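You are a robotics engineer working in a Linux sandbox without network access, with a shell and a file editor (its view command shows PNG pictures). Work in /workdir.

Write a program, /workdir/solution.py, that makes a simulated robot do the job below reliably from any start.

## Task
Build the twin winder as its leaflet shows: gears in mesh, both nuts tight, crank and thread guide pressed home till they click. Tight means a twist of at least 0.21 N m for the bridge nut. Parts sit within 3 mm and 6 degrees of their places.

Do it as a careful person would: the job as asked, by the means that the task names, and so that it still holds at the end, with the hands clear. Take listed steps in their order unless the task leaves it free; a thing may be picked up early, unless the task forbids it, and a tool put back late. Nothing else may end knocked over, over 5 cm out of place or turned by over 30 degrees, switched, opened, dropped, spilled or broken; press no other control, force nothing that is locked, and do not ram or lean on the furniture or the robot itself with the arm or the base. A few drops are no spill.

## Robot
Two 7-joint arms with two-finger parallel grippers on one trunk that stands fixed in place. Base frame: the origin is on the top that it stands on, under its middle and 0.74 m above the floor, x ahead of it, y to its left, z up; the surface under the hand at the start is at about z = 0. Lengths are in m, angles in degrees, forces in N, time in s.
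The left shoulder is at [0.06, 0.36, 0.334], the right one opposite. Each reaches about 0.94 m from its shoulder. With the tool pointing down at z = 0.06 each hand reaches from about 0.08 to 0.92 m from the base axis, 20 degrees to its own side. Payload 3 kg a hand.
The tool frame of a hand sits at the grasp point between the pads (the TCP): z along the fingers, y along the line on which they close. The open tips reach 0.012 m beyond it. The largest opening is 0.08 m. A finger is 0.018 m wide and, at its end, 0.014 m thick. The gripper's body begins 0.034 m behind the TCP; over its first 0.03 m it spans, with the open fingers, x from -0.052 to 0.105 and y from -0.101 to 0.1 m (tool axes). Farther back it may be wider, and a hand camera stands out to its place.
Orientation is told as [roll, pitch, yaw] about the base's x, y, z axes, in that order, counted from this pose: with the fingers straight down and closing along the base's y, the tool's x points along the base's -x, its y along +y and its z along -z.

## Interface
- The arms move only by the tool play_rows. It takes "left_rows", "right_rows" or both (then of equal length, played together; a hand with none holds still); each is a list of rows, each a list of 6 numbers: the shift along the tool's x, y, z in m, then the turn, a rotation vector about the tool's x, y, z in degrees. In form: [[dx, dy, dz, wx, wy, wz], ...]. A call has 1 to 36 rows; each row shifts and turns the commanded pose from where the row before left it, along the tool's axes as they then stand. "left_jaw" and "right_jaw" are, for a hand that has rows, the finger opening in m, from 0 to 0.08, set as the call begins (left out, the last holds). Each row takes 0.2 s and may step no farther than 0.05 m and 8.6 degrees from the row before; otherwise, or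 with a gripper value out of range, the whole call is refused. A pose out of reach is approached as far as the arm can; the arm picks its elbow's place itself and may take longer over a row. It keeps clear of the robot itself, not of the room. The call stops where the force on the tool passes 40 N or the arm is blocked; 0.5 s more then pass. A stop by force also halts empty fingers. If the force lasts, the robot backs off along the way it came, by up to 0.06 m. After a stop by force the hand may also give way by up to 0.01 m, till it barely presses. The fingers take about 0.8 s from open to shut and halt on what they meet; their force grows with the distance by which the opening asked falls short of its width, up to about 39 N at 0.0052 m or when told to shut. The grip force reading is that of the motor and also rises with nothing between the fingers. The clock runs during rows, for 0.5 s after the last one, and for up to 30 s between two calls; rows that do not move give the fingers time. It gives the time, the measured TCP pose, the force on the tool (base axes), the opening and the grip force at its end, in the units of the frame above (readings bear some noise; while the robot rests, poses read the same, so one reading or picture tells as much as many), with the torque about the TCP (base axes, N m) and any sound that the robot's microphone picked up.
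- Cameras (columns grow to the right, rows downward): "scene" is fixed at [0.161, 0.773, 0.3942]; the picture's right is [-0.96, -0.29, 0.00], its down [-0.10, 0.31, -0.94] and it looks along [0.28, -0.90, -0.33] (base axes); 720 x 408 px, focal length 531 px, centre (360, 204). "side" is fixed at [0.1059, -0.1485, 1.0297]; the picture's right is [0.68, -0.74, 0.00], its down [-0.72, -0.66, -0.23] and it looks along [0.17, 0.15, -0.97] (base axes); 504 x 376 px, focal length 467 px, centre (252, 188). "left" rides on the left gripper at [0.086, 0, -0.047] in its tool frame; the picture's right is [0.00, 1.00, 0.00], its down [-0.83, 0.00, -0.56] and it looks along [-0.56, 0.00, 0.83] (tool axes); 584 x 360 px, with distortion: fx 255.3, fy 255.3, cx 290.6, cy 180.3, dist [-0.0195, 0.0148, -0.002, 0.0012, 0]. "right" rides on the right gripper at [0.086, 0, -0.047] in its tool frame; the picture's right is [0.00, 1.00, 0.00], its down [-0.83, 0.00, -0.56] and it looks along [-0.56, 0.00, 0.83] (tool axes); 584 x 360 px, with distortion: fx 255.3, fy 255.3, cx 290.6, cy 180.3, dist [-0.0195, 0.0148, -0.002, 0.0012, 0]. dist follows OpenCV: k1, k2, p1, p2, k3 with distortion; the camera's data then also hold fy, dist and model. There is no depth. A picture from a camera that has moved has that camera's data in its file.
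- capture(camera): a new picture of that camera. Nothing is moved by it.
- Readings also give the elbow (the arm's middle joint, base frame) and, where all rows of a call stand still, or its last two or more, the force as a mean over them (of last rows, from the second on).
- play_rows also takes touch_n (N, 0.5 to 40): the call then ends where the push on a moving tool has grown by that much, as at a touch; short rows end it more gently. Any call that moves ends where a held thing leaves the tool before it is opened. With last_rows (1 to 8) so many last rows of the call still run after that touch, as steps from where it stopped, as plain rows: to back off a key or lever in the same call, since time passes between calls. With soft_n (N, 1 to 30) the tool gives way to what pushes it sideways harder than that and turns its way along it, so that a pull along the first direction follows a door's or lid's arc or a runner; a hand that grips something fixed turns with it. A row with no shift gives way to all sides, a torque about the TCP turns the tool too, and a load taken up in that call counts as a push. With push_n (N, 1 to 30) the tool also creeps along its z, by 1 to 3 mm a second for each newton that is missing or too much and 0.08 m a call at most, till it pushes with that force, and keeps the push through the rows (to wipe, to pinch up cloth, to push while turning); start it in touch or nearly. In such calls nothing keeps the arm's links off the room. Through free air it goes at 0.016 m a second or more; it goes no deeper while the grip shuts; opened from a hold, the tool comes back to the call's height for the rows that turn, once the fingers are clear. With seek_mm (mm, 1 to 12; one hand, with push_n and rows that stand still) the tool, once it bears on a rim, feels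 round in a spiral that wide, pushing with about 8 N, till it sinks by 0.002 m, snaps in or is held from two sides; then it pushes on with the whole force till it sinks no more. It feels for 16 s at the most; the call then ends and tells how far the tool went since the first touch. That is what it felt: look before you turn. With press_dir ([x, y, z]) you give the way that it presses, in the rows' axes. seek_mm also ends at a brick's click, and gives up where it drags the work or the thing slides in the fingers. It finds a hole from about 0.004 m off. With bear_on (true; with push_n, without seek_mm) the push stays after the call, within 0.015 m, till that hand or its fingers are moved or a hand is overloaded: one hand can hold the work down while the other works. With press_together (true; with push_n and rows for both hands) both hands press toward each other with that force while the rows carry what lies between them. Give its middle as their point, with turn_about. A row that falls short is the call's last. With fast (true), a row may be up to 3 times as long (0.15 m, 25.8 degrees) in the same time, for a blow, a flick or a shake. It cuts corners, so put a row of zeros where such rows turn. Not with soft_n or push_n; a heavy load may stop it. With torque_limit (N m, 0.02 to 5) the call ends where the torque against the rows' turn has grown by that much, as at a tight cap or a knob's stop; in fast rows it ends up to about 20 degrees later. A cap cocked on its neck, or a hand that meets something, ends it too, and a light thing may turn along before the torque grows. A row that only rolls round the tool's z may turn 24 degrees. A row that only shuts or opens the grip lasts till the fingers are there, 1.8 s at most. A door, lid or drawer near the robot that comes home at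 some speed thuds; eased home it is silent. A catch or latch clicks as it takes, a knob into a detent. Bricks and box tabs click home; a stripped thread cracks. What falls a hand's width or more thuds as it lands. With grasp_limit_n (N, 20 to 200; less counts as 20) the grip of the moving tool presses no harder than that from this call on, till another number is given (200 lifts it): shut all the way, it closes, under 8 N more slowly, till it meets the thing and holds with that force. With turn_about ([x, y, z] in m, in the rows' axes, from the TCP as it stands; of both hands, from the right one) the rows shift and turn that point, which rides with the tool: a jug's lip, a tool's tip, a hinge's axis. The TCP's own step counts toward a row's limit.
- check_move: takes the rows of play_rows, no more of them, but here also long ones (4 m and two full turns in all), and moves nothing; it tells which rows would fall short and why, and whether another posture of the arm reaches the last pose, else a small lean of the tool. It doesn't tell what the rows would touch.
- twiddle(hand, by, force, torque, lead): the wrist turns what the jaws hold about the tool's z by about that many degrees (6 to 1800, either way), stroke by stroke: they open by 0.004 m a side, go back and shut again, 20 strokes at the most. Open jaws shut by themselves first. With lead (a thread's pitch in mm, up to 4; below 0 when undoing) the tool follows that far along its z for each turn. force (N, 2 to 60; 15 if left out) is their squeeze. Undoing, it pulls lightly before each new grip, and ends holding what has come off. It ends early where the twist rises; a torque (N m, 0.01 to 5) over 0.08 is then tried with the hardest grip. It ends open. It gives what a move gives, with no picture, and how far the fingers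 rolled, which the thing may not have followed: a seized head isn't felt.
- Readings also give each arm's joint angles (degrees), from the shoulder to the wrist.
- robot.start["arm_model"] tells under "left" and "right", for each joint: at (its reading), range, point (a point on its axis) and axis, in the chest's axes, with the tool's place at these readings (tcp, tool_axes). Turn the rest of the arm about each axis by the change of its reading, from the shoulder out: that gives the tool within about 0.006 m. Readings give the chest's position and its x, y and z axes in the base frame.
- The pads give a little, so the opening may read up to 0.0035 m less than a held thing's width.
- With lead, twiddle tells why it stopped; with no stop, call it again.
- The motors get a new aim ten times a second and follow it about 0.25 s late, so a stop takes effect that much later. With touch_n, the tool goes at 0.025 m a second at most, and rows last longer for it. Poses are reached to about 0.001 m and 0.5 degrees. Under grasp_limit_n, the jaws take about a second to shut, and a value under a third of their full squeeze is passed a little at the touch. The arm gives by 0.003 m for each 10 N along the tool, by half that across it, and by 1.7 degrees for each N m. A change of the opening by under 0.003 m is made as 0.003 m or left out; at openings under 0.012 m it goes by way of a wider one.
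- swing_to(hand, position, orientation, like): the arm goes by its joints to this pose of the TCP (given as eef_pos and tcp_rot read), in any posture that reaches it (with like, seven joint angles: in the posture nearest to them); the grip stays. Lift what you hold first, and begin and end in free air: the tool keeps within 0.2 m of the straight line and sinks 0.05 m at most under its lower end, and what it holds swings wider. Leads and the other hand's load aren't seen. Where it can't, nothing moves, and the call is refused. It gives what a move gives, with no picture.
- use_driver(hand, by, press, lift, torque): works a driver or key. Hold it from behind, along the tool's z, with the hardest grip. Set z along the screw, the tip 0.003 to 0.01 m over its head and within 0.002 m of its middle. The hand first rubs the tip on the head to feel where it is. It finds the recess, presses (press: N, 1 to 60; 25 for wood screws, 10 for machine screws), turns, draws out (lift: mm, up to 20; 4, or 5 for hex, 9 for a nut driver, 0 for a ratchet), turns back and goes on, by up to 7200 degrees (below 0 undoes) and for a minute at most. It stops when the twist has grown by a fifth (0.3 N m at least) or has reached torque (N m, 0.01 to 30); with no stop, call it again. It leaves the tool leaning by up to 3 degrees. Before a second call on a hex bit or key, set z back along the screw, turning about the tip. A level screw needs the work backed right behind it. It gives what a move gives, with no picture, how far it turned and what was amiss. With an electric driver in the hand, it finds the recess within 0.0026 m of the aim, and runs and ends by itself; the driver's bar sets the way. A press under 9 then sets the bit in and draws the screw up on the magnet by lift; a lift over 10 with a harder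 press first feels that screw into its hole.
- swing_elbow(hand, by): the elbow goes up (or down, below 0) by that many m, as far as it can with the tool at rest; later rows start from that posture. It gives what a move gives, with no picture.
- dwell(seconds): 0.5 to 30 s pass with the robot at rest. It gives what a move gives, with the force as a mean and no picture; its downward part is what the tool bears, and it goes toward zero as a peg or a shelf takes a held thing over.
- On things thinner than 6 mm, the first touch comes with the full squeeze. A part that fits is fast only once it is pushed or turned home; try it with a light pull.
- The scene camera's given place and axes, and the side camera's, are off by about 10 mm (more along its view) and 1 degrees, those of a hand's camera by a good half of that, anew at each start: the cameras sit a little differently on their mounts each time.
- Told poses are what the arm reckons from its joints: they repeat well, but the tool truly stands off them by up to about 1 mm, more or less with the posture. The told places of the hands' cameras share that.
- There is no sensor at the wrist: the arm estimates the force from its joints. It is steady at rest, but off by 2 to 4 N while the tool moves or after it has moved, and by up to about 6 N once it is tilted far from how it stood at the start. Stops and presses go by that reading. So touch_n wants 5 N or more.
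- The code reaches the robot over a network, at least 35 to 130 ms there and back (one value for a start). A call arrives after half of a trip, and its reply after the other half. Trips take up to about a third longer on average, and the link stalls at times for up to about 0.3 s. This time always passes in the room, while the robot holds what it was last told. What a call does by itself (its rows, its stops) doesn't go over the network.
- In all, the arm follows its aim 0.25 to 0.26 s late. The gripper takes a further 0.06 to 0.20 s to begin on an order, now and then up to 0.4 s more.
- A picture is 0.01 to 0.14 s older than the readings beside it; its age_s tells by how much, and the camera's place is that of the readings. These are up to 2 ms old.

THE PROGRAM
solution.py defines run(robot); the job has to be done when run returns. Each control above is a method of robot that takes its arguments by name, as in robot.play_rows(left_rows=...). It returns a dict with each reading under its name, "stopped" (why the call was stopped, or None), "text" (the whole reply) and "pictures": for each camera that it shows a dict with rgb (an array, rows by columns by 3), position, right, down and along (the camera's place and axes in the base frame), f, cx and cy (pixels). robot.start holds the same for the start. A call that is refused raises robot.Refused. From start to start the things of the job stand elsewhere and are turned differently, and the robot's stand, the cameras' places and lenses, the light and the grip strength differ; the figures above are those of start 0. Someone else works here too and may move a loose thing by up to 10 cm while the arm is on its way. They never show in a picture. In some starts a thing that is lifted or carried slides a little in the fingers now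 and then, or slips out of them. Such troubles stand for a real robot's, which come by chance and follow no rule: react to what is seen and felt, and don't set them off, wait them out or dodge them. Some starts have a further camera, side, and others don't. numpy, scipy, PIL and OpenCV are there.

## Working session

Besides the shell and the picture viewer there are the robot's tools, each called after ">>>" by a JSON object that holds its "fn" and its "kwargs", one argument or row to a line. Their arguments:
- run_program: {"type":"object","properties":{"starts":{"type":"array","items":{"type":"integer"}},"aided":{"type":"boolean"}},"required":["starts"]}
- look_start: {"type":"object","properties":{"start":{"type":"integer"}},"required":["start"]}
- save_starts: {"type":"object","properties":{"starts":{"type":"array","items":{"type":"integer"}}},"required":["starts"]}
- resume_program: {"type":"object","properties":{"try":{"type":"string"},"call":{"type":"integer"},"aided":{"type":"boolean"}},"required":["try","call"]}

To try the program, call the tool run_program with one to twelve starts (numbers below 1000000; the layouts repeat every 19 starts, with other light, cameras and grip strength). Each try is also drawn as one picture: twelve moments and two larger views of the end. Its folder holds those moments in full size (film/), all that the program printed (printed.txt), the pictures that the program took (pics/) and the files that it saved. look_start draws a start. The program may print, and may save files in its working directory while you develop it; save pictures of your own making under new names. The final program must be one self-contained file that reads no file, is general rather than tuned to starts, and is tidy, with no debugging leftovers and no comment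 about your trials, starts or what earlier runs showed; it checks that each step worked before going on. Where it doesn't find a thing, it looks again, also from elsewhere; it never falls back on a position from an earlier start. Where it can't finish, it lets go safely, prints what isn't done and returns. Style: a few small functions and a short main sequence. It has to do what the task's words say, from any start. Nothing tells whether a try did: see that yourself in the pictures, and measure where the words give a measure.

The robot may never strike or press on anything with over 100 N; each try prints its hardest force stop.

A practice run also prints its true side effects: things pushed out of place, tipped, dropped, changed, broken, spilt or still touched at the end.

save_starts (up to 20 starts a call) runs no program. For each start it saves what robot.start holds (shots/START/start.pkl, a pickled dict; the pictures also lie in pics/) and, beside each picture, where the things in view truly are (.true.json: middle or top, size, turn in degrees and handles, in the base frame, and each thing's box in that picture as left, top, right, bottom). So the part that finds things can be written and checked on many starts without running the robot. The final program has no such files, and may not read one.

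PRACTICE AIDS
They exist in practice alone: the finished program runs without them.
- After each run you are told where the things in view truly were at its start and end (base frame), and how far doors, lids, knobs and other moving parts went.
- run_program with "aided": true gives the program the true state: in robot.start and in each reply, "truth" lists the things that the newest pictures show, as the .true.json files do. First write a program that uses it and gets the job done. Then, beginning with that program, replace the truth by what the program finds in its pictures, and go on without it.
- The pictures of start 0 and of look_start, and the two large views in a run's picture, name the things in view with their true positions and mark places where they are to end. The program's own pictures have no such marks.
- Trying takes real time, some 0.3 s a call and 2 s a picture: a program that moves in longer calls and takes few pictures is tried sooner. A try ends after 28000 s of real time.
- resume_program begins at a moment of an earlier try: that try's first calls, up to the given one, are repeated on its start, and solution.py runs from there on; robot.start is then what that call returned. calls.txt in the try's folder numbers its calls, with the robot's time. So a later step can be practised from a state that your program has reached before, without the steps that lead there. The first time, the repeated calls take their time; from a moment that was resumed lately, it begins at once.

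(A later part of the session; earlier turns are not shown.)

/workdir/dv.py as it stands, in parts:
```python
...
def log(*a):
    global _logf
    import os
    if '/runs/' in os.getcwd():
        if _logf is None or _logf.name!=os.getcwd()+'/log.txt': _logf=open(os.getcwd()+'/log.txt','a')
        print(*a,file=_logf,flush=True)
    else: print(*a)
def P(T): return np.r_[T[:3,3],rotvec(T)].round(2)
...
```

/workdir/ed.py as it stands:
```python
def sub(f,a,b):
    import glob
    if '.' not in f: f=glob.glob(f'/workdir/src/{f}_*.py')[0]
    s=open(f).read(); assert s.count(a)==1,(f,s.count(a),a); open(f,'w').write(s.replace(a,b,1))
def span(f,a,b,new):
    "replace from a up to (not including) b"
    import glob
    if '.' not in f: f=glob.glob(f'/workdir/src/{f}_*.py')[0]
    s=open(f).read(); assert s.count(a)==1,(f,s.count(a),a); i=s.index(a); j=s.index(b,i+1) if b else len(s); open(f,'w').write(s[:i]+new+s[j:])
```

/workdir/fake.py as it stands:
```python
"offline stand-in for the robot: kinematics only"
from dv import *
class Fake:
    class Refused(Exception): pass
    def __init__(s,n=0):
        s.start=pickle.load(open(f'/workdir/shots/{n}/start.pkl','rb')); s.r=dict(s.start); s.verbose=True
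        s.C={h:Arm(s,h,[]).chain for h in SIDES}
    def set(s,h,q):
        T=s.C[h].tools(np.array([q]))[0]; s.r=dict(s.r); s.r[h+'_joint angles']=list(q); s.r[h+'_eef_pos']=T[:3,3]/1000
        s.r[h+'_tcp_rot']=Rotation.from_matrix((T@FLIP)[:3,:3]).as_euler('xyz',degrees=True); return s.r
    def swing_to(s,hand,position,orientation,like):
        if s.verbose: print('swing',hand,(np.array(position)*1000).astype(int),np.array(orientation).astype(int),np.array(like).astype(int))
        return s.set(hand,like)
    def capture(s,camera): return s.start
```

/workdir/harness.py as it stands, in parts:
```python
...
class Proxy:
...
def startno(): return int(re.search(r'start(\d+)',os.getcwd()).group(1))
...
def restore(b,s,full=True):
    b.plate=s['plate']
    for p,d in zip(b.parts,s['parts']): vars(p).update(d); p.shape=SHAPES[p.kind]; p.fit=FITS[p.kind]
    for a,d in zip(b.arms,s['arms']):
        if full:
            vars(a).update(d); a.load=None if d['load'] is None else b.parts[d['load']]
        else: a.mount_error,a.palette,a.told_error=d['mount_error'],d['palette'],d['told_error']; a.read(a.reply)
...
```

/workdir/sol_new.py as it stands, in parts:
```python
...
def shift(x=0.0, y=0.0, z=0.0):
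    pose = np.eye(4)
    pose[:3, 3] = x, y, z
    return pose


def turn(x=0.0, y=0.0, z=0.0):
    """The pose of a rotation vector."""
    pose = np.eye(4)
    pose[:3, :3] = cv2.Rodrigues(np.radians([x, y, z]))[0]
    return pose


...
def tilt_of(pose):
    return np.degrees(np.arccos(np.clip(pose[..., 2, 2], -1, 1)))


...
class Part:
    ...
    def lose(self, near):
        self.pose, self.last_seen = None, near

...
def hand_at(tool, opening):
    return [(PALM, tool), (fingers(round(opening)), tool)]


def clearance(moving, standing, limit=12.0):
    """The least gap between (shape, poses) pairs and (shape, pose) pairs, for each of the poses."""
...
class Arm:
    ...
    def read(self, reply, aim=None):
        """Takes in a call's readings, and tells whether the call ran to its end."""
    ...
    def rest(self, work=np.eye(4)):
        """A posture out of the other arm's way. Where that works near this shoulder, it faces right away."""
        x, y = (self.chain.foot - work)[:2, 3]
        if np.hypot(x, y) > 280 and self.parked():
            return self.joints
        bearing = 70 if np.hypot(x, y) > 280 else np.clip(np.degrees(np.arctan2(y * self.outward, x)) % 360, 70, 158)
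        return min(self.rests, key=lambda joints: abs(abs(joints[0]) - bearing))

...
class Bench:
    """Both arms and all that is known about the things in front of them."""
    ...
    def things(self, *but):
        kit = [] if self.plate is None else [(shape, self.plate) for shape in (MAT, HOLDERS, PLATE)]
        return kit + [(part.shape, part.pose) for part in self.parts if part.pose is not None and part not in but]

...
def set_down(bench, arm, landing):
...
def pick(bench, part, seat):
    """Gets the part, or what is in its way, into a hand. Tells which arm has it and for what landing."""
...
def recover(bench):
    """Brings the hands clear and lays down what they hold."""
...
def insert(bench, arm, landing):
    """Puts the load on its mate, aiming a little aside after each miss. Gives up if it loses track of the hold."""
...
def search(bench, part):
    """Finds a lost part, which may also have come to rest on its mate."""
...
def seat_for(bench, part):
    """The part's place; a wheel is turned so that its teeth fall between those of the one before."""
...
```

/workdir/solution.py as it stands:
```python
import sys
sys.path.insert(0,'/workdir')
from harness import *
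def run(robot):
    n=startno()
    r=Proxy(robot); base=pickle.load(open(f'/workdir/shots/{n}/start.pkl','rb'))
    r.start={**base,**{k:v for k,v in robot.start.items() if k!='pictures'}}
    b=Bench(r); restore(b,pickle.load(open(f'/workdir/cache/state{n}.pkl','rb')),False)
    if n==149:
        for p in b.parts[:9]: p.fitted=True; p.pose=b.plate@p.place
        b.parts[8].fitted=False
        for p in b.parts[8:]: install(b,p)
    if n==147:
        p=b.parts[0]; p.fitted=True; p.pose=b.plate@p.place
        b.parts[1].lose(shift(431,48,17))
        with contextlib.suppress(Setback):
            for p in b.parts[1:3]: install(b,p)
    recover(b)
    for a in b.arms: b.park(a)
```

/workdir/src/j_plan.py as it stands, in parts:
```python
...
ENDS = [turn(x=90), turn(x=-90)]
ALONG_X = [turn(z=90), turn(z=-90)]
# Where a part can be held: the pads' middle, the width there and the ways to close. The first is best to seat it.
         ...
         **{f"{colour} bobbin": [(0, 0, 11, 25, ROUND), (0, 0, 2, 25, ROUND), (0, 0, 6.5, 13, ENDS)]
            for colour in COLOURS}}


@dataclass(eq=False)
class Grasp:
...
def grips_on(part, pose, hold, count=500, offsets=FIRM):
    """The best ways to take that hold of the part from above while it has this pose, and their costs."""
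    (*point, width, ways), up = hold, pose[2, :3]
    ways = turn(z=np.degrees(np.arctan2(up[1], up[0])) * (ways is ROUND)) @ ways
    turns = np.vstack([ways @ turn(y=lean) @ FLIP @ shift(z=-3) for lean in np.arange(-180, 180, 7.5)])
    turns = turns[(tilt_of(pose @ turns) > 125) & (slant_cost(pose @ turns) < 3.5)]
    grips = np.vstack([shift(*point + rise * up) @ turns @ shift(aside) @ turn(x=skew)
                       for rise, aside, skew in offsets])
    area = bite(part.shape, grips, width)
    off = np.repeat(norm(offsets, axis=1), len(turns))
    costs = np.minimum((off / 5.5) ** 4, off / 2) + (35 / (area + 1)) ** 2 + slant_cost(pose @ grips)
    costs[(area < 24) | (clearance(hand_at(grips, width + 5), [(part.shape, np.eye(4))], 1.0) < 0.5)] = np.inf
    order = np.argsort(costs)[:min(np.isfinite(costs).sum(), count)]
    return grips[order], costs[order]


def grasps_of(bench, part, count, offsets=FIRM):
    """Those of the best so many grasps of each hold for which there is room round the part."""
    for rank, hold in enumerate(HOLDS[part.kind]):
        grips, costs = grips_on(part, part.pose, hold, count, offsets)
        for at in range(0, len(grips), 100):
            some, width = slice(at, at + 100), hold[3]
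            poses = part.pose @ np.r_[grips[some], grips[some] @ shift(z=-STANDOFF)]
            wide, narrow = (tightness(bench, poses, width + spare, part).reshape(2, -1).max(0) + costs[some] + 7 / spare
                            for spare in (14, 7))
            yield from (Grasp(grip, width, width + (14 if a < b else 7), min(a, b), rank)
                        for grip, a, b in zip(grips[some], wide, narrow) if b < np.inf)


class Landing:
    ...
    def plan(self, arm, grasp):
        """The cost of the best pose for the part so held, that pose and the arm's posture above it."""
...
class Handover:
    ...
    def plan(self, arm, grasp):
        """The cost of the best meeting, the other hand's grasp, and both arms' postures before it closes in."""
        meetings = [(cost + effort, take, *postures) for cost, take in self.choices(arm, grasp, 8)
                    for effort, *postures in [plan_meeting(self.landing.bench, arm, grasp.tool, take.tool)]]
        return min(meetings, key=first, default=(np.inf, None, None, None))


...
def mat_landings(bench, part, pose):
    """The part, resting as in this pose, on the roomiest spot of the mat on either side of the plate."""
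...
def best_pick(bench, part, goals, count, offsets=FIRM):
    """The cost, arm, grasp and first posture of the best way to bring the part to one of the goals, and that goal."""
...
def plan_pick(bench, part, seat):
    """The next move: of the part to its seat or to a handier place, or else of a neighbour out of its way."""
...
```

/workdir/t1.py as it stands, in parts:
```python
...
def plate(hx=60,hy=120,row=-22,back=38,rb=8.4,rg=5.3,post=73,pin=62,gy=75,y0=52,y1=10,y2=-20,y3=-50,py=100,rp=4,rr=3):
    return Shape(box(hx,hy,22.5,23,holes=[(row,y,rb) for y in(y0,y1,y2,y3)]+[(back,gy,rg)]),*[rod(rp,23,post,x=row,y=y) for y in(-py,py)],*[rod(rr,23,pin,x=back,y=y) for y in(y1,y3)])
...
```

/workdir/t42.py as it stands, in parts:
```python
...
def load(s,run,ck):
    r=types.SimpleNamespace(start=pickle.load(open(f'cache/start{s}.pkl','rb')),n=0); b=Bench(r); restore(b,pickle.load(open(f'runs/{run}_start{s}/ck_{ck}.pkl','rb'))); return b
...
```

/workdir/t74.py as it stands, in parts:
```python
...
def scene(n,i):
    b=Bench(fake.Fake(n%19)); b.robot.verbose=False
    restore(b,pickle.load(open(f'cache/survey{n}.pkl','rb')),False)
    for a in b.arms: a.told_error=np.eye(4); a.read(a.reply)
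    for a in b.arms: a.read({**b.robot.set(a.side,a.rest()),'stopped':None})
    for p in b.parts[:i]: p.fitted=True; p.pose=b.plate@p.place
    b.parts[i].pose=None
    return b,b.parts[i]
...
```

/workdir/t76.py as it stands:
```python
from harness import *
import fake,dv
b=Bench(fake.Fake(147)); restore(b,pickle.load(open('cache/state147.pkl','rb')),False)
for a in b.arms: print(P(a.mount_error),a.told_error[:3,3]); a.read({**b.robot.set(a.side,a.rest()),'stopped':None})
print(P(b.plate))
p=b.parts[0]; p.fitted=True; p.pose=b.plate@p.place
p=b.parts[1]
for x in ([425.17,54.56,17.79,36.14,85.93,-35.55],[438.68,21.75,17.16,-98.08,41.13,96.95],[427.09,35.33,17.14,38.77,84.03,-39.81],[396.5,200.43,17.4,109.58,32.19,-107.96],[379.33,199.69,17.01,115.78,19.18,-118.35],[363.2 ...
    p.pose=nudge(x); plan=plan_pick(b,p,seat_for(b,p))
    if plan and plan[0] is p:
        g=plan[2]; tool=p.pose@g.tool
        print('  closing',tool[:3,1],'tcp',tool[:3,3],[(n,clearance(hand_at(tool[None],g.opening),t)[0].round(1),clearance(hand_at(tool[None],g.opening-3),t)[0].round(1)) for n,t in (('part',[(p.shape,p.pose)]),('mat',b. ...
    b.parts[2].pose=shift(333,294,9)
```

>>> {"fn": "resume_program", "kwargs": {
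  "try": "062_start147",
  "call": 149
}}

```text
start 147: the program ran to its end; ended at 1015 s after 324 calls; force stops 0; side effects: none; picture: runs/067_start147/film.png
truly, at the start (base frame, m): brass bush middle [0.234, 0.04, 0.018], turned 3.0 degrees; brass bush middle [0.426, 0.12, 0.018], turned 157.0 degrees; brass bush middle [0.424, -0.012, 0.018], turned -104.0 degrees; brass bush middle [0.39, 0.145, 0.018], turned -90.0 degrees; big gear middle [0.236, 0.305, 0.049], turned 91.0 degrees; spindle gear middle [0.178, 0.105, 0.033], turned 52.0 degrees; idler gear middle [0.143, 0.179, 0.015], turned -162.0 degrees; spindle gear middle [0.477, 0.214, 0.042], turned 139.0 degrees; bridge bar middle [0.465, -0.02, 0.023], turned -90.0 degrees; spacer tube middle [0.192, -0.213, 0.025], turned 140.0 degrees; red thread bobbin middle [0.295, -0.25, 0.016], turned -90.0 degrees; red thread reel middle [0.278, -0.371, 0.033], turned -127.0 degrees; spacer tube middle [0.295, -0.185, 0.025], turned -90.0 degrees; green thread bobbin middle [0.245, -0.074, 0.016], turned 136.0 degrees; green thread reel middle [0.32, -0.315, 0.033], turned -90.0 degrees; bridge nut middle [0.36, -0.185, 0.016], turned -90.0 degrees
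truly, at the end (base frame, m): 
Setback: the fingers did not get round the bush.
Setback: no hand gets round the bush.
Setback: no hand gets round the bush.
Setback: no hand gets round the bush.
Setback: no hand gets round the bush.
Setback: no hand gets round the bush.
Setback: no hand gets round the bush.
Setback: no hand gets round the bush.
Setback: no hand gets round the bush.
Setback: no hand gets round the bush.
Setback: no hand gets round the bush.
Setback: no hand gets round the bush.
```

```bash
cd /workdir && cp sol_061.py solution.py; grep -v "capture\|swing\|posture\|  mat \|on mate" runs/067_start147/log.txt | cut -c1-170
```

```text
found bush [425.23  54.43  17.25  35.7   84.51 -36.07] 0.8278932873333517
plan bush [425.  54.  17.] 89 mat 0 27.6 right slant 7 7 at [-13. -10.   9.] 25 [ 48   9   0 135  -1  28   4]
    #15 t313.1 w35 play_ r {'right_jaw': 0.025} [420.4  37.2  68.7] F [1.5, 1.3, 0.0] gap 25.0 
  locate 0.83 [-0.46 -0.13 -0.31] [-0.11  0.25 -0.  ]
    #17 t314.5 w36 play_ r {'right_jaw': 0.0218} [420.6  37.1  68.1] F [1.8, 1.0, -0.2] gap 22.0 
    #18 t316.7 w39 play_ r {'touch_n': 9} [422.3  39.1  38.4] F [-0.1, 0.4, 1.0] gap 22.0 STOP 8: touch
SETBACK the fingers did not get round the bush
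    #19 t318.8 w42 play_ r  [417.7  34.2 174.3] F [2.0, 1.1, -1.5] gap 22.0 
found bush [425.29  54.35  17.23  35.4   84.73 -35.73] 0.8241269235958553
plan bush [426. 121.   9.] 0 mat 0 16.1 right slant 0 0 at [-0. -0. 21.] 30 [ 52  20   0 114   0  44 -36]
    #34 t359.7 w87 play_ r {'right_jaw': 0.03} [425.9 119.7  67.2] F [1.8, 1.6, -0.6] gap 30.0 
  locate 0.84 [ 0.38 -0.68 -0.04] [0. 0. 0.]
    #36 t362.1 w89 play_ r {'touch_n': 9} [426.8 119.4  29.4] F [1.4, 0.5, 1.4] gap 30.0 
    #37 t363.7 w94 play_ r {'right_jaw': 0.0} [426.9 119.4  29.3] F [1.3, 0.5, 1.3] gap 14.9 
    #38 t365.8 w97 play_ r  [426.6 119.  174.8] F [2.2, -0.2, -1.7] gap 14.9 
    #40 t371.1 w104 play_ r  [333.6 293.7  73.6] F [1.0, -1.6, -0.2] gap 14.9 
    #41 t375.2 w110 play_ r {'touch_n': 5} [334.3 294.3  29.2] F [0.8, 0.4, 0.5] gap 14.9 STOP 17: touch
    #42 t376.6 w113 play_ r {'right_jaw': 0.023} [333.1 294.1  29. ] F [2.2, 0.5, 1.4] gap 22.9 
    #43 t378.8 w114 play_ r  [332.5 293.9 174.4] F [1.4, 0.5, -2.1] gap 22.9 
    #59 t411.4 w147 play_ r {'right_jaw': 0.0} [427.5  77.2  41. ] F [2.0, 2.2, -0.4] gap 0.0 
  shove [  0.14 -24.     0.  ] [ 427.42   78.56   27.71   -0.     -0.   -179.67]
    #60 t414.7 w155 play_ r {'touch_n': 9} [427.7  52.9  26.9] F [0.8, 1.6, -1.3] gap 0.0 
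    #61 t416.8 w156 play_ r  [427.3  51.8 174.2] F [0.8, 0.6, -2.6] gap 0.0 
SETBACK no hand gets round the bush
found bush [425.82  34.64  16.22  32.07  81.29 -34.3 ] 0.8198733374891914
    #75 t447.2 w189 play_ r {'right_jaw': 0.0} [428.2  57.4  40.8] F [1.4, 0.6, -0.1] gap 0.0 
  shove [  0.14 -24.     0.  ] [ 428.22   59.15   27.24   -0.     -0.   -179.67]
    #76 t450.5 w196 play_ r {'touch_n': 9} [428.4  33.5  27. ] F [-0.5, 1.4, -0.8] gap 0.0 
    #77 t452.7 w199 play_ r  [428.4  32.4 175. ] F [1.2, 0.9, -2.6] gap 0.0 
SETBACK no hand gets round the bush
found bush [ 440.6     3.56   17.37 -100.83   39.46  102.26] 0.8105699584250069
    #91 t485.9 w230 play_ r {'right_jaw': 0.0} [433.9 -22.   41.4] F [1.6, 1.4, -0.4] gap 0.0 
  shove [-0.14 24.    0.  ] [434.24 -20.9   27.97   0.    -0.     0.33]
    #92 t489.2 w236 play_ r {'touch_n': 9} [434.3   1.9  26.9] F [1.9, 1.7, 0.4] gap 0.0 
    #93 t491.4 w238 play_ r  [434.2   1.1 174. ] F [2.2, 0.5, -2.4] gap 0.0 
SETBACK no hand gets round the bush
found bush [426.32  32.9   16.57  31.08  83.3  -34.43] 0.8278656315474766
    #107 t526.2 w271 play_ r {'right_jaw': 0.0} [429.1  55.9  41. ] F [0.3, 0.7, -0.3] gap 0.0 
  shove [  0.14 -24.     0.  ] [ 428.81   57.49   27.4    -0.     -0.   -179.67]
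    #108 t529.6 w276 play_ r {'touch_n': 9} [429.1  31.9  27.6] F [0.8, 1.8, -1.3] gap 0.0 
    #109 t531.7 w278 play_ r  [428.9  31.  175.3] F [1.6, 0.9, -3.3] gap 0.0 
SETBACK no hand gets round the bush
found bush [427.02  13.7   16.95  33.64  84.22 -34.32] 0.8080787230574904
    #123 t566.4 w309 play_ r {'right_jaw': 0.0} [433.8 -24.   41. ] F [2.1, 1.4, 0.1] gap 0.0 
  shove [-0.14 24.    0.  ] [433.72 -23.14  27.56   0.    -0.     0.33]
    #124 t569.8 w315 play_ r {'touch_n': 9} [433.4   0.3  27. ] F [1.0, 0.1, -0.6] gap 0.0 
    #125 t571.9 w317 play_ r  [433.4  -0.2 174.7] F [0.8, 1.9, -3.7] gap 0.0 
SETBACK no hand gets round the bush
found bush [426.62  31.65  17.11  34.54  85.59 -34.02] 0.8223567110194663
    #139 t605.0 w350 play_ r {'right_jaw': 0.0} [429.1  55.   41.1] F [1.2, 2.7, 0.1] gap 0.0 
  shove [  0.14 -24.     0.  ] [ 428.94   56.04   27.48   -0.     -0.   -179.67]
    #140 t608.3 w359 play_ r {'touch_n': 9} [429.3  30.6  27.1] F [1.7, 1.4, -1.1] gap 0.0 
    #141 t610.5 w362 play_ r  [428.5  29.6 174.8] F [0.8, 1.4, -1.0] gap 0.0 
SETBACK no hand gets round the bush
found bush [ 440.32   -0.33   17.01 -100.12   41.05  101.37] 0.8122029152853673
    #155 t644.2 w397 play_ r {'right_jaw': 0.0} [434.2 -25.8  41.4] F [2.1, 0.9, -0.4] gap 0.0 
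  shove [-0.14 24.    0.  ] [434.12 -24.64  27.58   0.    -0.     0.33]
    #156 t647.7 w406 play_ r {'touch_n': 9} [433.6  -1.8  26.9] F [2.0, 0.1, -2.2] gap 0.0 
    #157 t649.8 w407 play_ r  [433.7  -2.4 174.6] F [1.8, 1.5, -0.9] gap 0.0 
SETBACK no hand gets round the bush
found bush [ 439.76   17.65   17.45 -104.78   42.31   99.  ] 0.8299503957920303
    #171 t682.6 w441 play_ r {'right_jaw': 0.0} [429.4  53.3  41.2] F [1.3, 0.8, 0.5] gap 0.0 
  shove [  0.14 -24.     0.  ] [ 429.11   54.53   27.3    -0.     -0.   -179.67]
    #172 t685.8 w447 play_ r {'touch_n': 9} [429.5  29.2  27.2] F [0.7, 1.0, -0.1] gap 0.0 
    #173 t687.9 w450 play_ r  [429.2  28.1 175.1] F [1.9, 1.8, -1.9] gap 0.0 
SETBACK no hand gets round the bush
found bush [427.54  11.03  17.22  33.67  84.91 -33.93] 0.8199318367770768
    #187 t721.4 w484 play_ r {'right_jaw': 0.0} [433.9 -27.1  41.2] F [-0.1, 2.0, -0.4] gap 0.0 
  shove [-0.14 24.    0.  ] [434.27 -25.77  27.74   0.    -0.     0.33]
    #188 t724.5 w491 play_ r {'touch_n': 9} [434.6  -2.9  27. ] F [1.2, 0.6, -1.6] gap 0.0 
    #189 t726.6 w493 play_ r  [435.3  -3.5 174.6] F [0.8, 2.2, -1.3] gap 0.0 
SETBACK no hand gets round the bush
found bush [ 440.39   15.86   17.35 -104.11   40.98  101.52] 0.8204694540775669
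    #203 t764.2 w532 play_ r {'right_jaw': 0.0} [433.9 -10.   41.1] F [0.8, 0.3, -0.3] gap 0.0 
  shove [-0.14 24.    0.  ] [433.93  -8.69  27.5    0.    -0.     0.33]
    #204 t767.7 w540 play_ r {'touch_n': 9} [433.6  14.8  27.5] F [2.8, -0.8, -1.3] gap 0.0 
    #205 t769.8 w542 play_ r  [433.3  14.2 174.8] F [1.0, 1.8, -0.6] gap 0.0 
SETBACK no hand gets round the bush
found bush [ 439.41   33.37   17.11 -102.82   42.18   99.74] 0.8161938283245239
    #219 t802.9 w576 play_ r {'right_jaw': 0.0} [428.7  68.9  40.6] F [2.6, 2.0, -0.4] gap 0.0 
  shove [  0.14 -24.     0.  ] [ 428.83   70.32   27.25   -0.     -0.   -179.67]
    #220 t806.2 w584 play_ r {'touch_n': 9} [429.   44.5  27.6] F [2.8, 1.7, -0.5] gap 0.0 
    #221 t808.5 w586 play_ r  [429.5  42.7 174.9] F [1.1, 2.9, -1.7] gap 0.0 
SETBACK no hand gets round the bush
found bush [427.28  26.77  17.06  34.06  85.32 -34.01] 0.8253844995408879
plan bush [427.  27.  17.] 90 mat 0 27.0 right slant 16 16 at [-10.   0.  -6.] 23 [ 52  15  -1 121 -17  53 -75]
    #236 t838.5 w617 play_ r {'right_jaw': 0.023} [420.   40.5  63. ] F [0.8, 2.8, -1.1] gap 23.0 
  locate 0.77 [-0.17 -0.01 -0.64] [-0.58 -2.8   0.  ]
    #238 t839.9 w618 play_ r {'right_jaw': 0.0198} [419.9  40.4  63.1] F [0.9, 2.9, -1.1] gap 20.0 
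    #239 t842.0 w622 play_ r {'touch_n': 9} [423.   30.9  27. ] F [-0.2, 1.5, 4.6] gap 19.8 
    #240 t843.3 w628 play_ r {'right_jaw': 0.0} [423.4  30.8  26.8] F [0.0, 0.4, 4.7] gap 14.5 
    #241 t845.5 w631 play_ r  [422.8  30.  174.1] F [1.9, 1.6, -3.0] gap 14.5 
    #245 t855.0 w643 play_ r  [230.  173.   72.7] F [3.3, 0.9, 1.3] gap 14.5 
    #246 t859.2 w649 play_ r {'touch_n': 5} [229.6 172.8  27. ] F [0.6, 1.6, -0.2] gap 14.4 STOP 17: touch
    #247 t860.6 w654 play_ r {'right_jaw': 0.023} [229.6 172.8  27. ] F [0.6, 1.8, -0.8] gap 23.4 
    #248 t862.8 w656 play_ r  [236.2 186.4 174.9] F [0.5, 0.4, -0.2] gap 23.4 
plan bush [228. 167.  17.] 88 air 0 6.3 right slant 8 97 at [-8.  0. -0.] 30 [  55   18   18  117  -11   53 -193]
    #265 t892.6 w685 play_ r {'right_jaw': 0.03} [227.8 172.3  61.6] F [2.4, 1.6, 0.5] gap 30.4 
  locate 0.79 [ 0.28 -0.2   0.02] [-0.45  2.72  0.  ]
    #267 t895.1 w688 play_ r {'touch_n': 9} [228.5 165.7  24.5] F [2.7, 1.2, 0.1] gap 30.4 
    #268 t896.6 w692 play_ r {'right_jaw': 0.0} [228.5 165.7  24.6] F [2.8, 1.2, 0.3] gap 14.8 
    #269 t898.8 w697 play_ r  [229.1 165.6 174.1] F [1.6, -0.1, -2.4] gap 14.8 
  free [ 1.17  0.26 -0.71  0.   -0.6   0.36]
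  hand [-0.13  0.34 -0.   -0.    0.08 -0.09] 0.73
    #279 t913.6 w719 play_ l {'left_jaw': 0.026} [372.4  52.1 228.3] F [0.0, 1.0, 0.9] gap 25.7 
  locate 0.62 [-5.55 -2.64 -0.13] [ 3.13 -0.77 -0.01]
    #281 t916.2 w723 play_ l {'touch_n': 9} [346.3  22.1 216.9] F [1.2, 4.3, 3.5] gap 25.7 
    #282 t917.8 w726 play_ l {'left_jaw': 0.0} [346.6  22.  216.8] F [3.3, 4.5, 4.6] gap 14.6 
    #283 t919.2 w728 play_ r {'right_jaw': 0.023} [339.6  -1.3 213.5] F [-0.6, -1.6, -5.6] gap 22.0 
    #284 t920.5 w730 play_ r  [372.2 -42.8 230.1] F [-0.1, 1.6, -1.9] gap 22.6 
    #289 t934.0 w748 play_ l  [319.4 -40.7  61.9] F [0.0, -2.4, -0.5] gap 14.6 
  free [1.24 0.43 0.3  0.09 0.28 0.12]
  hand [1.74 0.37 0.   0.03 0.03 0.15] 0.74
  plate [-0.07  0.13 -0.1 ]
  want [320.03 -42.    39.32]
    #291 t935.5 w751 play_ l  [319.6 -41.8  54.5] F [1.0, -1.2, -1.0] gap 14.6 
    #292 t938.0 w756 play_ l {'touch_n': 6} [320.7 -42.6  38.9] F [-0.5, -1.1, -1.1] gap 14.6 STOP 9: touch
  height -0.4
    #293 t939.5 w758 play_ l {'left_jaw': 0.023} [320.6 -42.2  39.1] F [0.2, -1.1, -1.8] gap 22.6 
    #294 t941.6 w760 play_ l  [325.1 -47.3 174.6] F [0.4, -0.3, -1.6] gap 22.6 
    #296 t947.3 w764 play_ l {'left_jaw': 0.0} [318.5 -40.2  57.7] F [-0.6, -0.6, -0.8] gap 0.0 
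    #297 t950.8 w770 play_ l {'touch_n': 12} [318.9 -40.1  45.1] F [-0.8, -1.0, 0.0] gap 0.0 STOP 15: touch
  pressed 0.1 
    #298 t952.9 w773 play_ l  [319.2 -39.8 174.5] F [0.2, -1.8, -1.3] gap 0.0 
== CHECKPOINT 298 bush
plan bush [334. 295.   9.] 0 seat 0 2.1 right slant 0 0 at [-0. -0. 24.] 30 [ 52  39  18  86 -14  56  33]
    #304 t965.9 w782 play_ r {'right_jaw': 0.03} [332.8 294.   70.2] F [1.5, 1.4, -0.5] gap 29.6 
  locate 0.78 [-0.27 -0.32 -0.05] [ 0. -0.  0.]
    #306 t968.1 w784 play_ r {'touch_n': 9} [332.2 294.2  32.3] F [1.9, 1.4, 0.3] gap 29.6 
    #307 t969.5 w788 play_ r {'right_jaw': 0.0} [332.1 294.1  32.4] F [2.1, 1.6, 1.3] gap 15.0 
    #308 t971.6 w792 play_ r  [332.8 293.9 174.7] F [0.9, 1.9, -1.4] gap 15.0 
    #310 t977.7 w799 play_ r  [317.7 -11.5  60.6] F [1.1, 2.0, -0.3] gap 15.0 
  free [-0.59  0.51  0.61  0.04 -0.26 -0.01]
  hand [ 0.57  0.52  0.    0.01 -0.02  0.  ] 0.7
  plate [ 0.13 -0.08 -0.52]
  want [318.13 -10.4   38.42]
    #312 t979.0 w801 play_ r  [318.9 -10.7  53.7] F [1.1, 1.0, -0.4] gap 15.0 
    #313 t980.7 w805 play_ r {'touch_n': 6} [318.  -10.6  46.2] F [1.9, 0.7, -4.1] gap 15.0 STOP 6: touch
  height 7.8
    #314 t986.0 w829 play_ r {'push_n': 7} [318.   -9.5  38.1] F [3.6, -1.4, 7.7] gap 14.9 
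  height -0.3
    #315 t991.4 w860 play_ r {'push_n': 7} [317.9  -9.1  37.4] F [-1.2, -0.2, 6.3] gap 14.9 
  height -1.0
    #316 t996.7 w889 play_ r {'push_n': 7} [317.9  -9.1  37.3] F [-1.0, 1.2, 6.5] gap 14.9 
  height -1.1
    #317 t998.1 w895 play_ r {'right_jaw': 0.023} [318.   -9.1  37.4] F [2.5, 0.5, -1.6] gap 22.8 
    #318 t1000.2 w897 play_ r  [317.7 -10.8 171.7] F [1.9, 2.7, -1.3] gap 22.9 
    #320 t1004.4 w900 play_ r {'right_jaw': 0.0} [317.6 -11.   57.9] F [1.7, 2.5, 0.2] gap 0.0 
    #321 t1008.0 w908 play_ r {'touch_n': 12} [318.4 -10.4  45.5] F [2.0, 2.2, 0.0] gap 0.0 STOP 15: touch
  pressed 0.5 
    #322 t1010.0 w910 play_ r  [317.7 -10.5 174.3] F [1.4, 1.5, -1.3] gap 0.0 
== CHECKPOINT 322 bush
```

```bash
cd /workdir && cat > e72.py <<'E'
from ed import *
sub('j','''ALONG_X = [''','''ASKEW = [turn(z=spin) @ turn(x=side * skew) for spin in (0, 180) for side in (1, -1) for skew in (28, 45, 62)]
ALONG_X = [''')
sub('j','''            for colour in COLOURS}}
''','''            for colour in COLOURS}}
# A tube that lies askew in a narrow place can be shifted in a scant grip across its corners.
CORNER_HOLDS = {"bush": [(0, 0, 9, 21.5, ASKEW)], "spacer": [(0, 0, 16, 34, ASKEW), (0, 0, 16, 30, ASKEW)]}
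''')
sub('j','(ways is ROUND)) @ ways','(ways is ROUND or ways is ASKEW)) @ ways')
sub('j','enumerate(HOLDS[part.kind]):','enumerate(HOLDS[part.kind] + CORNER_HOLDS.get(part.kind, []) * (offsets is SCANT)):')
E
python3 e72.py; time python3 t76.py 2>&1 | sed 's/np.float64//g'
cat > t79.py <<'E'
from t74 import *
import collections
cases=pickle.load(open(f'cache/lodged{sys.argv[1]}.pkl','rb')); res=collections.Counter()
for n,i,pose in cases:
    b,p=scene(n,i); p.pose=pose
    if p.kind not in('bush','spacer'): continue
    t=time.time(); plan=plan_pick(b,p,seat_for(b,p))
    if plan and plan[0] is p:
        g=plan[2]; tool=p.pose@g.tool
        r=[clearance(hand_at(tool[None],g.opening),t)[0].round(1) for t in ([(p.shape,p.pose)],b.things(p)[1:])]
        out=f'rank{g.rank}'; print(n,p.kind,int(tilt_of(pose)),out,g.width,g.opening,*r,'slant',int(180-tilt_of(tool)),'closing z',tool[2,1].round(2),round(time.time()-t))
    else: out='other' if plan else 'none'; print(n,p.kind,out)
    res[out]+=1
print(res)
E
export OMP_NUM_THREADS=1 OPENBLAS_NUM_THREADS=1; time (python3 t79.py 1 > /tmp/l1.txt 2>&1 & python3 t79.py 2 > /tmp/l2.txt 2>&1; wait); cat /tmp/l1.txt /tmp/l2.txt
```

```text
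[ 0.25 -2.38  4.97 -0.02 -0.11 -0.29] [0.   0.   0.63]
[ 0.25 -5.66  0.12  0.42  0.43  0.35] [0.18 0.73 0.49]
[340.63 -19.82   0.     0.     0.     0.33]
plan bush [425.  55.  18.] 91 mat 0 17.7 right slant 1 1 at [-8. -0.  9.] 35 [  46   13    0  126    1   40 -133]
  closing [-0.01 -1.   -0.01] tcp [431.49  48.07  25.6 ] [('part', (6.3), (4.3)), ('mat', (4.0), (4.0)), ('holders', (5.3), (3.3)), ('others', (8.9), (9.0))]
plan bush [439.  22.  17.] 89 mat 0 18.8 right slant 0 0 at [-8. -0.  9.] 28 [  45   11    0  129    0   39 -148]
  closing [ 0.23 -0.97 -0.01] tcp [432.75  28.47  25.27] [('part', (2.6), (1.6)), ('mat', (3.9), (3.9)), ('holders', (3.2), (3.0)), ('others', (3.4), (3.6))]
plan bush [427.  35.  17.] 90 mat 0 18.5 right slant 0 0 at [-8. -0.  9.] 35 [  45   11    0  129    0   39 -145]
  closing [ 0.2  -0.98 -0.  ] tcp [432.84  28.41  25.13] [('part', (6.6), (4.6)), ('mat', (4.1), (4.1)), ('holders', (2.2), (2.5)), ('others', (3.0), (3.4))]
plan bush [396. 200.  17.] 90 mat 0 20.0 right slant 6 6 at [-9.  3. 12.] 35 [ 60  30   0  98  -2  57 -15]
  closing [-0.98  0.21 -0.01] tcp [387.92 191.07  25.85] [('part', (6.3), (4.3)), ('mat', (3.5), (3.6)), ('holders', (3.3), (3.7)), ('others', (5.8), (5.8))]
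plan bush [379. 200.  17.] 88 mat 0 19.9 right slant 8 8 at [-9.  4. 11.] 35 [ 61  29   0  98  -1  59 -18]
  closing [-0.99  0.16  0.02] tcp [370.15 192.32  25.88] [('part', (6.5), (4.5)), ('mat', (3.2), (3.2)), ('holders', (3.4), (3.7)), ('others', (1.8), (1.8))]
plan bush [363. 194.  16.] 87 mat 0 20.0 right slant 6 6 at [-9. -4.  7.] 35 [ 62  28   0 102  -4  55 -15]
  closing [-0.99  0.16 -0.04] tcp [370.83 192.29  25.43] [('part', (6.4), (4.4)), ('mat', (2.3), (2.4)), ('holders', (3.4), (3.7)), ('others', (8.5), (8.5))]
67 bush 90 rank3 21.5 35.5 6.4 2.5 slant 7 closing z -0.0 9
81 spacer 90 rank3 34 48 6.4 2.4 slant 30 closing z 0.0 7
88 bush 90 rank3 21.5 28.5 2.6 1.8 slant 7 closing z 0.0 7
64 spacer 90 rank2 32 46 7.0 2.9 slant 7 closing z 0.0 8
92 spacer 90 rank2 32 46 7.0 2.1 slant 7 closing z -0.0 8
95 bush 90 rank2 18 32 7.2 4.6 slant 0 closing z -0.0 7
95 bush 90 rank3 21.5 28.5 2.6 1.5 slant 7 closing z -0.0 6
95 bush 90 rank2 18 32 7.2 4.4 slant 0 closing z 0.0 6
65 bush 90 rank3 21.5 35.5 7.1 3.2 slant 7 closing z -0.0 8
65 bush 90 rank3 21.5 35.5 6.6 8.9 slant 0 closing z -0.0 9
65 bush 0 rank0 16 30 7.3 0.9 slant 14 closing z 0.0 2
71 bush 90 rank2 18 32 7.2 2.3 slant 0 closing z -0.0 9
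78 spacer 90 rank3 34 48 6.4 1.8 slant 7 closing z 0.0 7
77 spacer 90 rank3 34 48 6.4 4.4 slant 0 closing z -0.0 7
69 bush 0 rank0 16 30 7.3 1.1 slant 22 closing z 0.0 2
75 bush 90 rank3 21.5 28.5 2.6 0.9 slant 7 closing z -0.0 7
84 bush 90 rank3 21.5 35.5 6.6 4.7 slant 0 closing z 0.0 9
84 bush 90 rank3 21.5 35.5 6.4 2.3 slant 7 closing z -0.0 7
94 bush 90 rank3 21.5 35.5 6.6 7.8 slant 0 closing z -0.0 9
94 spacer 90 rank3 34 48 5.7 5.5 slant 30 closing z 0.0 8
76 bush 90 rank3 21.5 28.5 2.4 1.2 slant 7 closing z -0.0 8
71 spacer 90 rank3 34 48 5.7 2.9 slant 0 closing z -0.0 9
65 bush 90 rank3 21.5 35.5 6.6 1.8 slant 7 closing z -0.0 7
64 bush 90 rank1 16 30 7.3 0.9 slant 0 closing z -0.0 6
71 bush 90 rank3 21.5 35.5 6.6 7.2 slant 14 closing z 0.0 6
99 spacer 90 rank3 34 41 2.2 1.8 slant 0 closing z -0.0 6
95 bush 90 rank3 21.5 35.5 6.6 6.6 slant 7 closing z -0.0 8
92 spacer 90 rank3 34 48 5.7 0.8 slant 0 closing z -0.0 8
92 spacer 90 rank3 34 48 5.7 7.8 slant 0 closing z 0.0 9
98 spacer 90 rank3 34 48 5.7 10.5 slant 0 closing z -0.0 8
68 spacer 90 rank3 34 48 5.7 4.4 slant 0 closing z -0.0 6
68 spacer 90 rank1 18 32 5.6 8.2 slant 45 closing z 0.09 7
85 bush 90 rank3 21.5 28.5 2.4 4.0 slant 7 closing z -0.0 7
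85 bush 90 rank3 21.5 35.5 6.6 3.2 slant 7 closing z 0.0 7
65 bush 90 rank3 21.5 35.5 6.6 5.2 slant 0 closing z 0.0 9
65 bush 0 rank0 16 30 7.3 0.8 slant 22 closing z 0.0 2
73 spacer 90 rank3 34 48 5.7 7.0 slant 30 closing z -0.0 7
66 bush 90 rank2 18 32 5.6 3.1 slant 38 closing z 0.1 6
66 bush 90 rank3 21.5 35.5 7.1 4.9 slant 0 closing z -0.0 8
81 bush 0 rank0 16 30 7.3 1.1 slant 22 closing z 0.0 2
62 bush 90 rank3 21.5 35.5 6.4 2.0 slant 7 closing z -0.0 6
62 bush 90 rank3 21.5 35.5 6.6 6.6 slant 7 closing z 0.0 8
62 bush 90 rank3 21.5 35.5 6.6 7.2 slant 0 closing z 0.0 8
Counter({'rank3': 31, 'rank2': 6, 'rank0': 4, 'rank1': 2})
80 bush 90 rank3 21.5 35.5 6.6 1.9 slant 7 closing z 0.0 9
91 bush 90 rank2 18 25 3.7 1.3 slant 0 closing z 0.0 8
96 bush 90 rank2 18 32 7.2 3.9 slant 14 closing z 0.0 6
73 bush 90 rank3 21.5 28.5 2.6 1.6 slant 7 closing z -0.0 6
74 bush 90 rank3 21.5 35.5 7.1 5.0 slant 44 closing z 0.0 7
75 bush 0 rank0 16 23 3.8 1.1 slant 29 closing z 0.0 2
80 bush 90 rank3 21.5 35.5 7.1 1.9 slant 0 closing z -0.0 6
68 bush 90 rank3 21.5 28.5 3.1 1.5 slant 0 closing z 0.0 6
87 bush 90 rank3 21.5 35.5 6.6 5.9 slant 22 closing z -0.0 7
83 bush 90 rank3 21.5 35.5 6.4 4.6 slant 0 closing z -0.0 9
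66 bush other
66 bush 90 rank3 21.5 35.5 6.6 1.9 slant 0 closing z 0.0 8
62 bush 90 rank3 21.5 35.5 6.6 7.9 slant 7 closing z -0.0 8
86 bush 90 rank3 21.5 35.5 6.6 2.2 slant 7 closing z -0.0 7
86 bush 90 rank3 21.5 35.5 6.6 6.1 slant 0 closing z -0.0 10
67 bush 90 rank2 18 25 3.7 1.7 slant 0 closing z 0.0 7
67 bush 90 rank3 21.5 35.5 6.6 2.7 slant 7 closing z 0.0 10
67 bush 0 rank0 16 30 7.3 1.3 slant 14 closing z 0.0 2
67 bush 90 rank3 21.5 35.5 6.6 3.1 slant 7 closing z -0.0 7
92 bush other
92 bush 90 rank3 21.5 35.5 6.6 2.5 slant 14 closing z 0.0 7
65 bush 90 rank3 21.5 35.5 7.1 3.4 slant 7 closing z -0.0 6
84 spacer 90 rank2 32 46 7.0 1.0 slant 0 closing z 0.0 7
87 bush 90 rank3 21.5 35.5 6.6 1.5 slant 7 closing z 0.0 6
87 bush 0 rank0 16 23 3.8 0.9 slant 14 closing z 0.0 2
96 bush 90 rank3 21.5 35.5 6.4 1.6 slant 0 closing z -0.0 6
96 bush 90 rank2 18 32 7.2 2.6 slant 14 closing z 0.0 10
64 spacer 90 rank3 34 48 5.7 6.1 slant 7 closing z -0.0 9
84 bush 90 rank3 21.5 35.5 6.4 3.8 slant 0 closing z 0.0 6
65 bush 90 rank2 18 32 7.2 6.1 slant 0 closing z 0.0 6
65 bush 90 rank2 18 32 5.6 1.0 slant 38 closing z 0.1 5
68 bush 90 rank3 21.5 28.5 3.1 1.9 slant 7 closing z -0.0 5
68 bush 90 rank3 21.5 35.5 6.6 6.2 slant 22 closing z 0.0 9
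66 spacer 90 rank3 34 48 5.7 1.5 slant 29 closing z 0.0 7
88 bush other
74 bush 90 rank3 21.5 35.5 6.6 4.8 slant 0 closing z 0.0 12
92 bush 90 rank3 21.5 35.5 6.6 4.5 slant 30 closing z 0.0 6
68 bush 90 rank3 21.5 35.5 6.6 7.1 slant 0 closing z -0.0 12
92 bush 90 rank3 21.5 35.5 6.6 4.8 slant 0 closing z -0.0 7
73 bush 90 rank3 21.5 35.5 6.6 2.7 slant 7 closing z 0.0 6
79 bush 90 rank3 21.5 35.5 7.1 3.2 slant 7 closing z -0.0 9
79 bush 90 rank3 21.5 35.5 6.6 5.2 slant 0 closing z -0.0 7
88 bush 90 rank3 21.5 35.5 6.4 4.9 slant 0 closing z 0.0 8
88 spacer 90 rank3 34 48 5.7 7.0 slant 22 closing z -0.0 8
Counter({'rank3': 31, 'rank2': 7, 'rank0': 3, 'other': 3})
real	0m52.707s
user	1m35.071s
sys	0m3.538s

real	5m45.437s
user	9m55.441s
sys	0m34.020s
```

```bash
cd /workdir && cat > s_res2.py <<'E'
import sys
sys.path.insert(0,'/workdir')
from harness import *
import dv
def shift_with(b,p,plan):
    old=dv.plan_pick; dv.plan_pick=lambda *a:(p,*plan); p.fumbles=0
    try:
        arm,l=pick(b,p,None); set_down(b,arm,l)
    except Setback as e: log('SETBACK',e)
    dv.plan_pick=old
    with contextlib.suppress(Setback): recover(b)
    if p.pose is None: search(b,p)
    log('  now',P(p.pose))
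def run(robot):
    n=startno()
    r=Proxy(robot); base=pickle.load(open(f'/workdir/shots/{n}/start.pkl','rb'))
    r.start={**base,**{k:v for k,v in robot.start.items() if k!='pictures'}}
    b=Bench(r); restore(b,pickle.load(open(f'/workdir/cache/state{n}.pkl','rb')),False)
    p=b.parts[0]; p.fitted=True; p.pose=b.plate@p.place
    p=b.parts[1]; p.lose(shift(431,48,17))
    try:
        search(b,p); shift_with(b,p,plan_pick(b,p,seat_for(b,p))[1:])
        s=b.parts[9]
        shift_with(b,s,best_pick(b,s,[l for z in range(0,360,90) for l in mat_landings(b,s,turn(y=90)@turn(z=z))][::2],3000)[1:])
        for q in (p,s):
            keepH=HOLDS[q.kind]; HOLDS[q.kind]=[]
            for skew in (28,45,62,35,55):
                ASKEW[:]=[turn(z=spin) @ turn(x=side * skew) for spin in (0, 180) for side in (1, -1)]
                log('=== skew',q.kind,skew)
                plan=best_pick(b,q,list(mat_landings(b,q,q.pose))[:1],300,SCANT)[1:]
                if plan: shift_with(b,q,plan)
    except Setback as e: log('END',e)
E
cp s_res2.py solution.py
```

```text
(no output)
```

>>> {"fn": "resume_program", "kwargs": {
  "try": "062_start147",
  "call": 149
}}

```text
start 147: the program crashed; ended at 357 s after 39 calls; force stops 0; side effects: none; picture: runs/068_start147/film.png
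truly, at the start (base frame, m): brass bush middle [0.234, 0.04, 0.018], turned 3.0 degrees; brass bush middle [0.426, 0.12, 0.018], turned 157.0 degrees; brass bush middle [0.424, -0.012, 0.018], turned -104.0 degrees; brass bush middle [0.39, 0.145, 0.018], turned -90.0 degrees; big gear middle [0.236, 0.305, 0.049], turned 91.0 degrees; spindle gear middle [0.178, 0.105, 0.033], turned 52.0 degrees; idler gear middle [0.143, 0.179, 0.015], turned -162.0 degrees; spindle gear middle [0.477, 0.214, 0.042], turned 139.0 degrees; bridge bar middle [0.465, -0.02, 0.023], turned -90.0 degrees; spacer tube middle [0.192, -0.213, 0.025], turned 140.0 degrees; red thread bobbin middle [0.295, -0.25, 0.016], turned -90.0 degrees; red thread reel middle [0.278, -0.371, 0.033], turned -127.0 degrees; spacer tube middle [0.295, -0.185, 0.025], turned -90.0 degrees; green thread bobbin middle [0.245, -0.074, 0.016], turned 136.0 degrees; green thread reel middle [0.32, -0.315, 0.033], turned -90.0 degrees; bridge nut middle [0.36, -0.185, 0.016], turned -90.0 degrees
truly, at the end (base frame, m): brass bush middle [0.234, 0.04, 0.018], turned 3.0 degrees; brass bush middle [0.426, 0.12, 0.018], turned 157.0 degrees; brass bush middle [0.332, 0.295, 0.017], turned 12.0 degrees; brass bush middle [0.318, -0.07, 0.024], turned -2.0 degrees; big gear middle [0.236, 0.305, 0.049], turned 91.0 degrees; spindle gear middle [0.178, 0.105, 0.033], turned 52.0 degrees; idler gear middle [0.143, 0.179, 0.015], turned -162.0 degrees; spindle gear middle [0.477, 0.214, 0.042], turned 139.0 degrees; bridge bar middle [0.465, -0.02, 0.023], turned -90.0 degrees; spacer tube middle [0.192, -0.213, 0.025], turned 140.0 degrees; red thread bobbin middle [0.295, -0.25, 0.016], turned -90.0 degrees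; red thread reel middle [0.278, -0.371, 0.033], turned -126.0 degrees; spacer tube middle [0.295, -0.185, 0.025], turned -90.0 degrees; green thread bobbin middle [0.245, -0.074, 0.016], turned 136.0 degrees; green thread reel middle [0.32, -0.315, 0.033], turned -90.0 degrees; bridge nut middle [0.36, -0.185, 0.016], turned -90.0 degrees
Traceback (most recent call last):
  File "solution.py", line 24, in run
    shift_with(b,s,best_pick(b,s,[l for z in range(0,360,90) for l in mat_landings(b,s,turn(y=90)@turn(z=z))][::2],3000)[1:])
    ~~~~~~~~~~^^^^^^^^^^^^^^^^^^^^^^^^^^^^^^^^^^^^^^^^^^^^^^^^^^^^^^^^^^^^^^^^^^^^^^^^^^^^^^^^^^^^^^^^^^^^^^^^^^^^^^^^^^^^^^^
  File "solution.py", line 8, in shift_with
    arm,l=pick(b,p,None); set_down(b,arm,l)
          ~~~~^^^^^^^^^^
  File "<string>", line 1524, in pick
ValueError: not enough values to unpack (expected 5, got 1)
```

```bash
cd /workdir && grep -v "capture\|swing\|posture\|  mat \|on mate" runs/068_start147/log.txt | cut -c1-170; sed -i 's/turn(y=90)@turn(z=z)/turn(y=48)@turn(z=z)/' s_res2.py; python3 - <<'E'
import sys; sys.path.insert(0,'/workdir')
from harness import *
import fake,dv
b=Bench(fake.Fake(147)); restore(b,pickle.load(open('cache/state147.pkl','rb')),False)
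for a in b.arms: a.read({**b.robot.set(a.side,a.rest()),'stopped':None})
s=b.parts[9]; r=best_pick(b,s,[l for z in range(0,360,90) for l in mat_landings(b,s,turn(y=48)@turn(z=z))][::2],3000); print(r[0],len(r))
E
cp s_res2.py solution.py
```

```text
found bush [437.97  41.67  16.97 -99.89  42.28 100.78] 0.8167025122177528
plan bush [438.  42.  17.] 89 mat 0 17.2 right slant 0 0 at [-8.  0.  9.] 35 [  47   13    0  126    0   40 -132]
    #15 t315.3 w40 play_ r {'right_jaw': 0.0355} [431.6  47.4  62.7] F [1.3, 1.9, 0.0] gap 36.0 
  locate 0.74 [-0.12 -0.38 -0.12] [-1.68  3.11  0.  ]
    #17 t317.5 w42 play_ r {'touch_n': 9} [430.2  48.   24.6] F [-0.2, 2.1, -0.2] gap 36.0 
    #18 t318.9 w44 play_ r {'right_jaw': 0.0} [430.4  46.9  24.5] F [0.4, 2.2, -0.5] gap 21.8 
    #19 t321.0 w47 play_ r  [430.2  47.6 174.5] F [2.7, 1.0, -2.2] gap 21.8 
    #21 t325.7 w54 play_ r  [332.9 294.6  69.3] F [1.0, 0.8, -0.3] gap 21.8 
    #22 t329.7 w61 play_ r {'touch_n': 5} [332.3 295.1  24.6] F [2.8, 2.3, 2.1] gap 21.8 STOP 17: touch
    #23 t331.1 w64 play_ r {'right_jaw': 0.0285} [332.5 294.2  24.8] F [2.0, 1.9, -0.3] gap 28.9 
    #24 t333.3 w65 play_ r  [333.3 293.8 174.1] F [2.8, 2.2, -1.5] gap 28.9 
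  now [335.17 285.91  17.19 -77.68  63.29  76.85]
17.430472319760398 5
```

>>> {"fn": "resume_program", "kwargs": {
  "try": "062_start147",
  "call": 149
}}

```text
start 147: the program ran to its end; ended at 606 s after 163 calls; force stops 0; side effects: none; picture: runs/069_start147/film.png
truly, at the start (base frame, m): brass bush middle [0.234, 0.04, 0.018], turned 3.0 degrees; brass bush middle [0.426, 0.12, 0.018], turned 157.0 degrees; brass bush middle [0.424, -0.012, 0.018], turned -104.0 degrees; brass bush middle [0.39, 0.145, 0.018], turned -90.0 degrees; big gear middle [0.236, 0.305, 0.049], turned 91.0 degrees; spindle gear middle [0.178, 0.105, 0.033], turned 52.0 degrees; idler gear middle [0.143, 0.179, 0.015], turned -162.0 degrees; spindle gear middle [0.477, 0.214, 0.042], turned 139.0 degrees; bridge bar middle [0.465, -0.02, 0.023], turned -90.0 degrees; spacer tube middle [0.192, -0.213, 0.025], turned 140.0 degrees; red thread bobbin middle [0.295, -0.25, 0.016], turned -90.0 degrees; red thread reel middle [0.278, -0.371, 0.033], turned -127.0 degrees; spacer tube middle [0.295, -0.185, 0.025], turned -90.0 degrees; green thread bobbin middle [0.245, -0.074, 0.016], turned 136.0 degrees; green thread reel middle [0.32, -0.315, 0.033], turned -90.0 degrees; bridge nut middle [0.36, -0.185, 0.016], turned -90.0 degrees
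truly, at the end (base frame, m): brass bush middle [0.234, 0.04, 0.018], turned 3.0 degrees; brass bush middle [0.426, 0.12, 0.018], turned 157.0 degrees; brass bush middle [0.332, 0.294, 0.017], turned 21.0 degrees; brass bush middle [0.318, -0.07, 0.024], turned -2.0 degrees; big gear middle [0.236, 0.305, 0.049], turned 91.0 degrees; spindle gear middle [0.178, 0.105, 0.033], turned 52.0 degrees; idler gear middle [0.143, 0.179, 0.015], turned -162.0 degrees; spindle gear middle [0.477, 0.214, 0.042], turned 139.0 degrees; bridge bar middle [0.465, -0.02, 0.023], turned -90.0 degrees; spacer tube middle [0.192, -0.213, 0.025], turned 140.0 degrees; red thread bobbin middle [0.295, -0.25, 0.016], turned -90.0 degrees; red thread reel middle [0.278, -0.371, 0.033], turned -127.0 degrees; spacer tube middle [0.162, 0.202, 0.009], turned -127.0 degrees; green thread bobbin middle [0.245, -0.074, 0.016], turned 136.0 degrees; green thread reel middle [0.32, -0.315, 0.033], turned -90.0 degrees; bridge nut middle [0.36, -0.185, 0.016], turned -90.0 degrees
```

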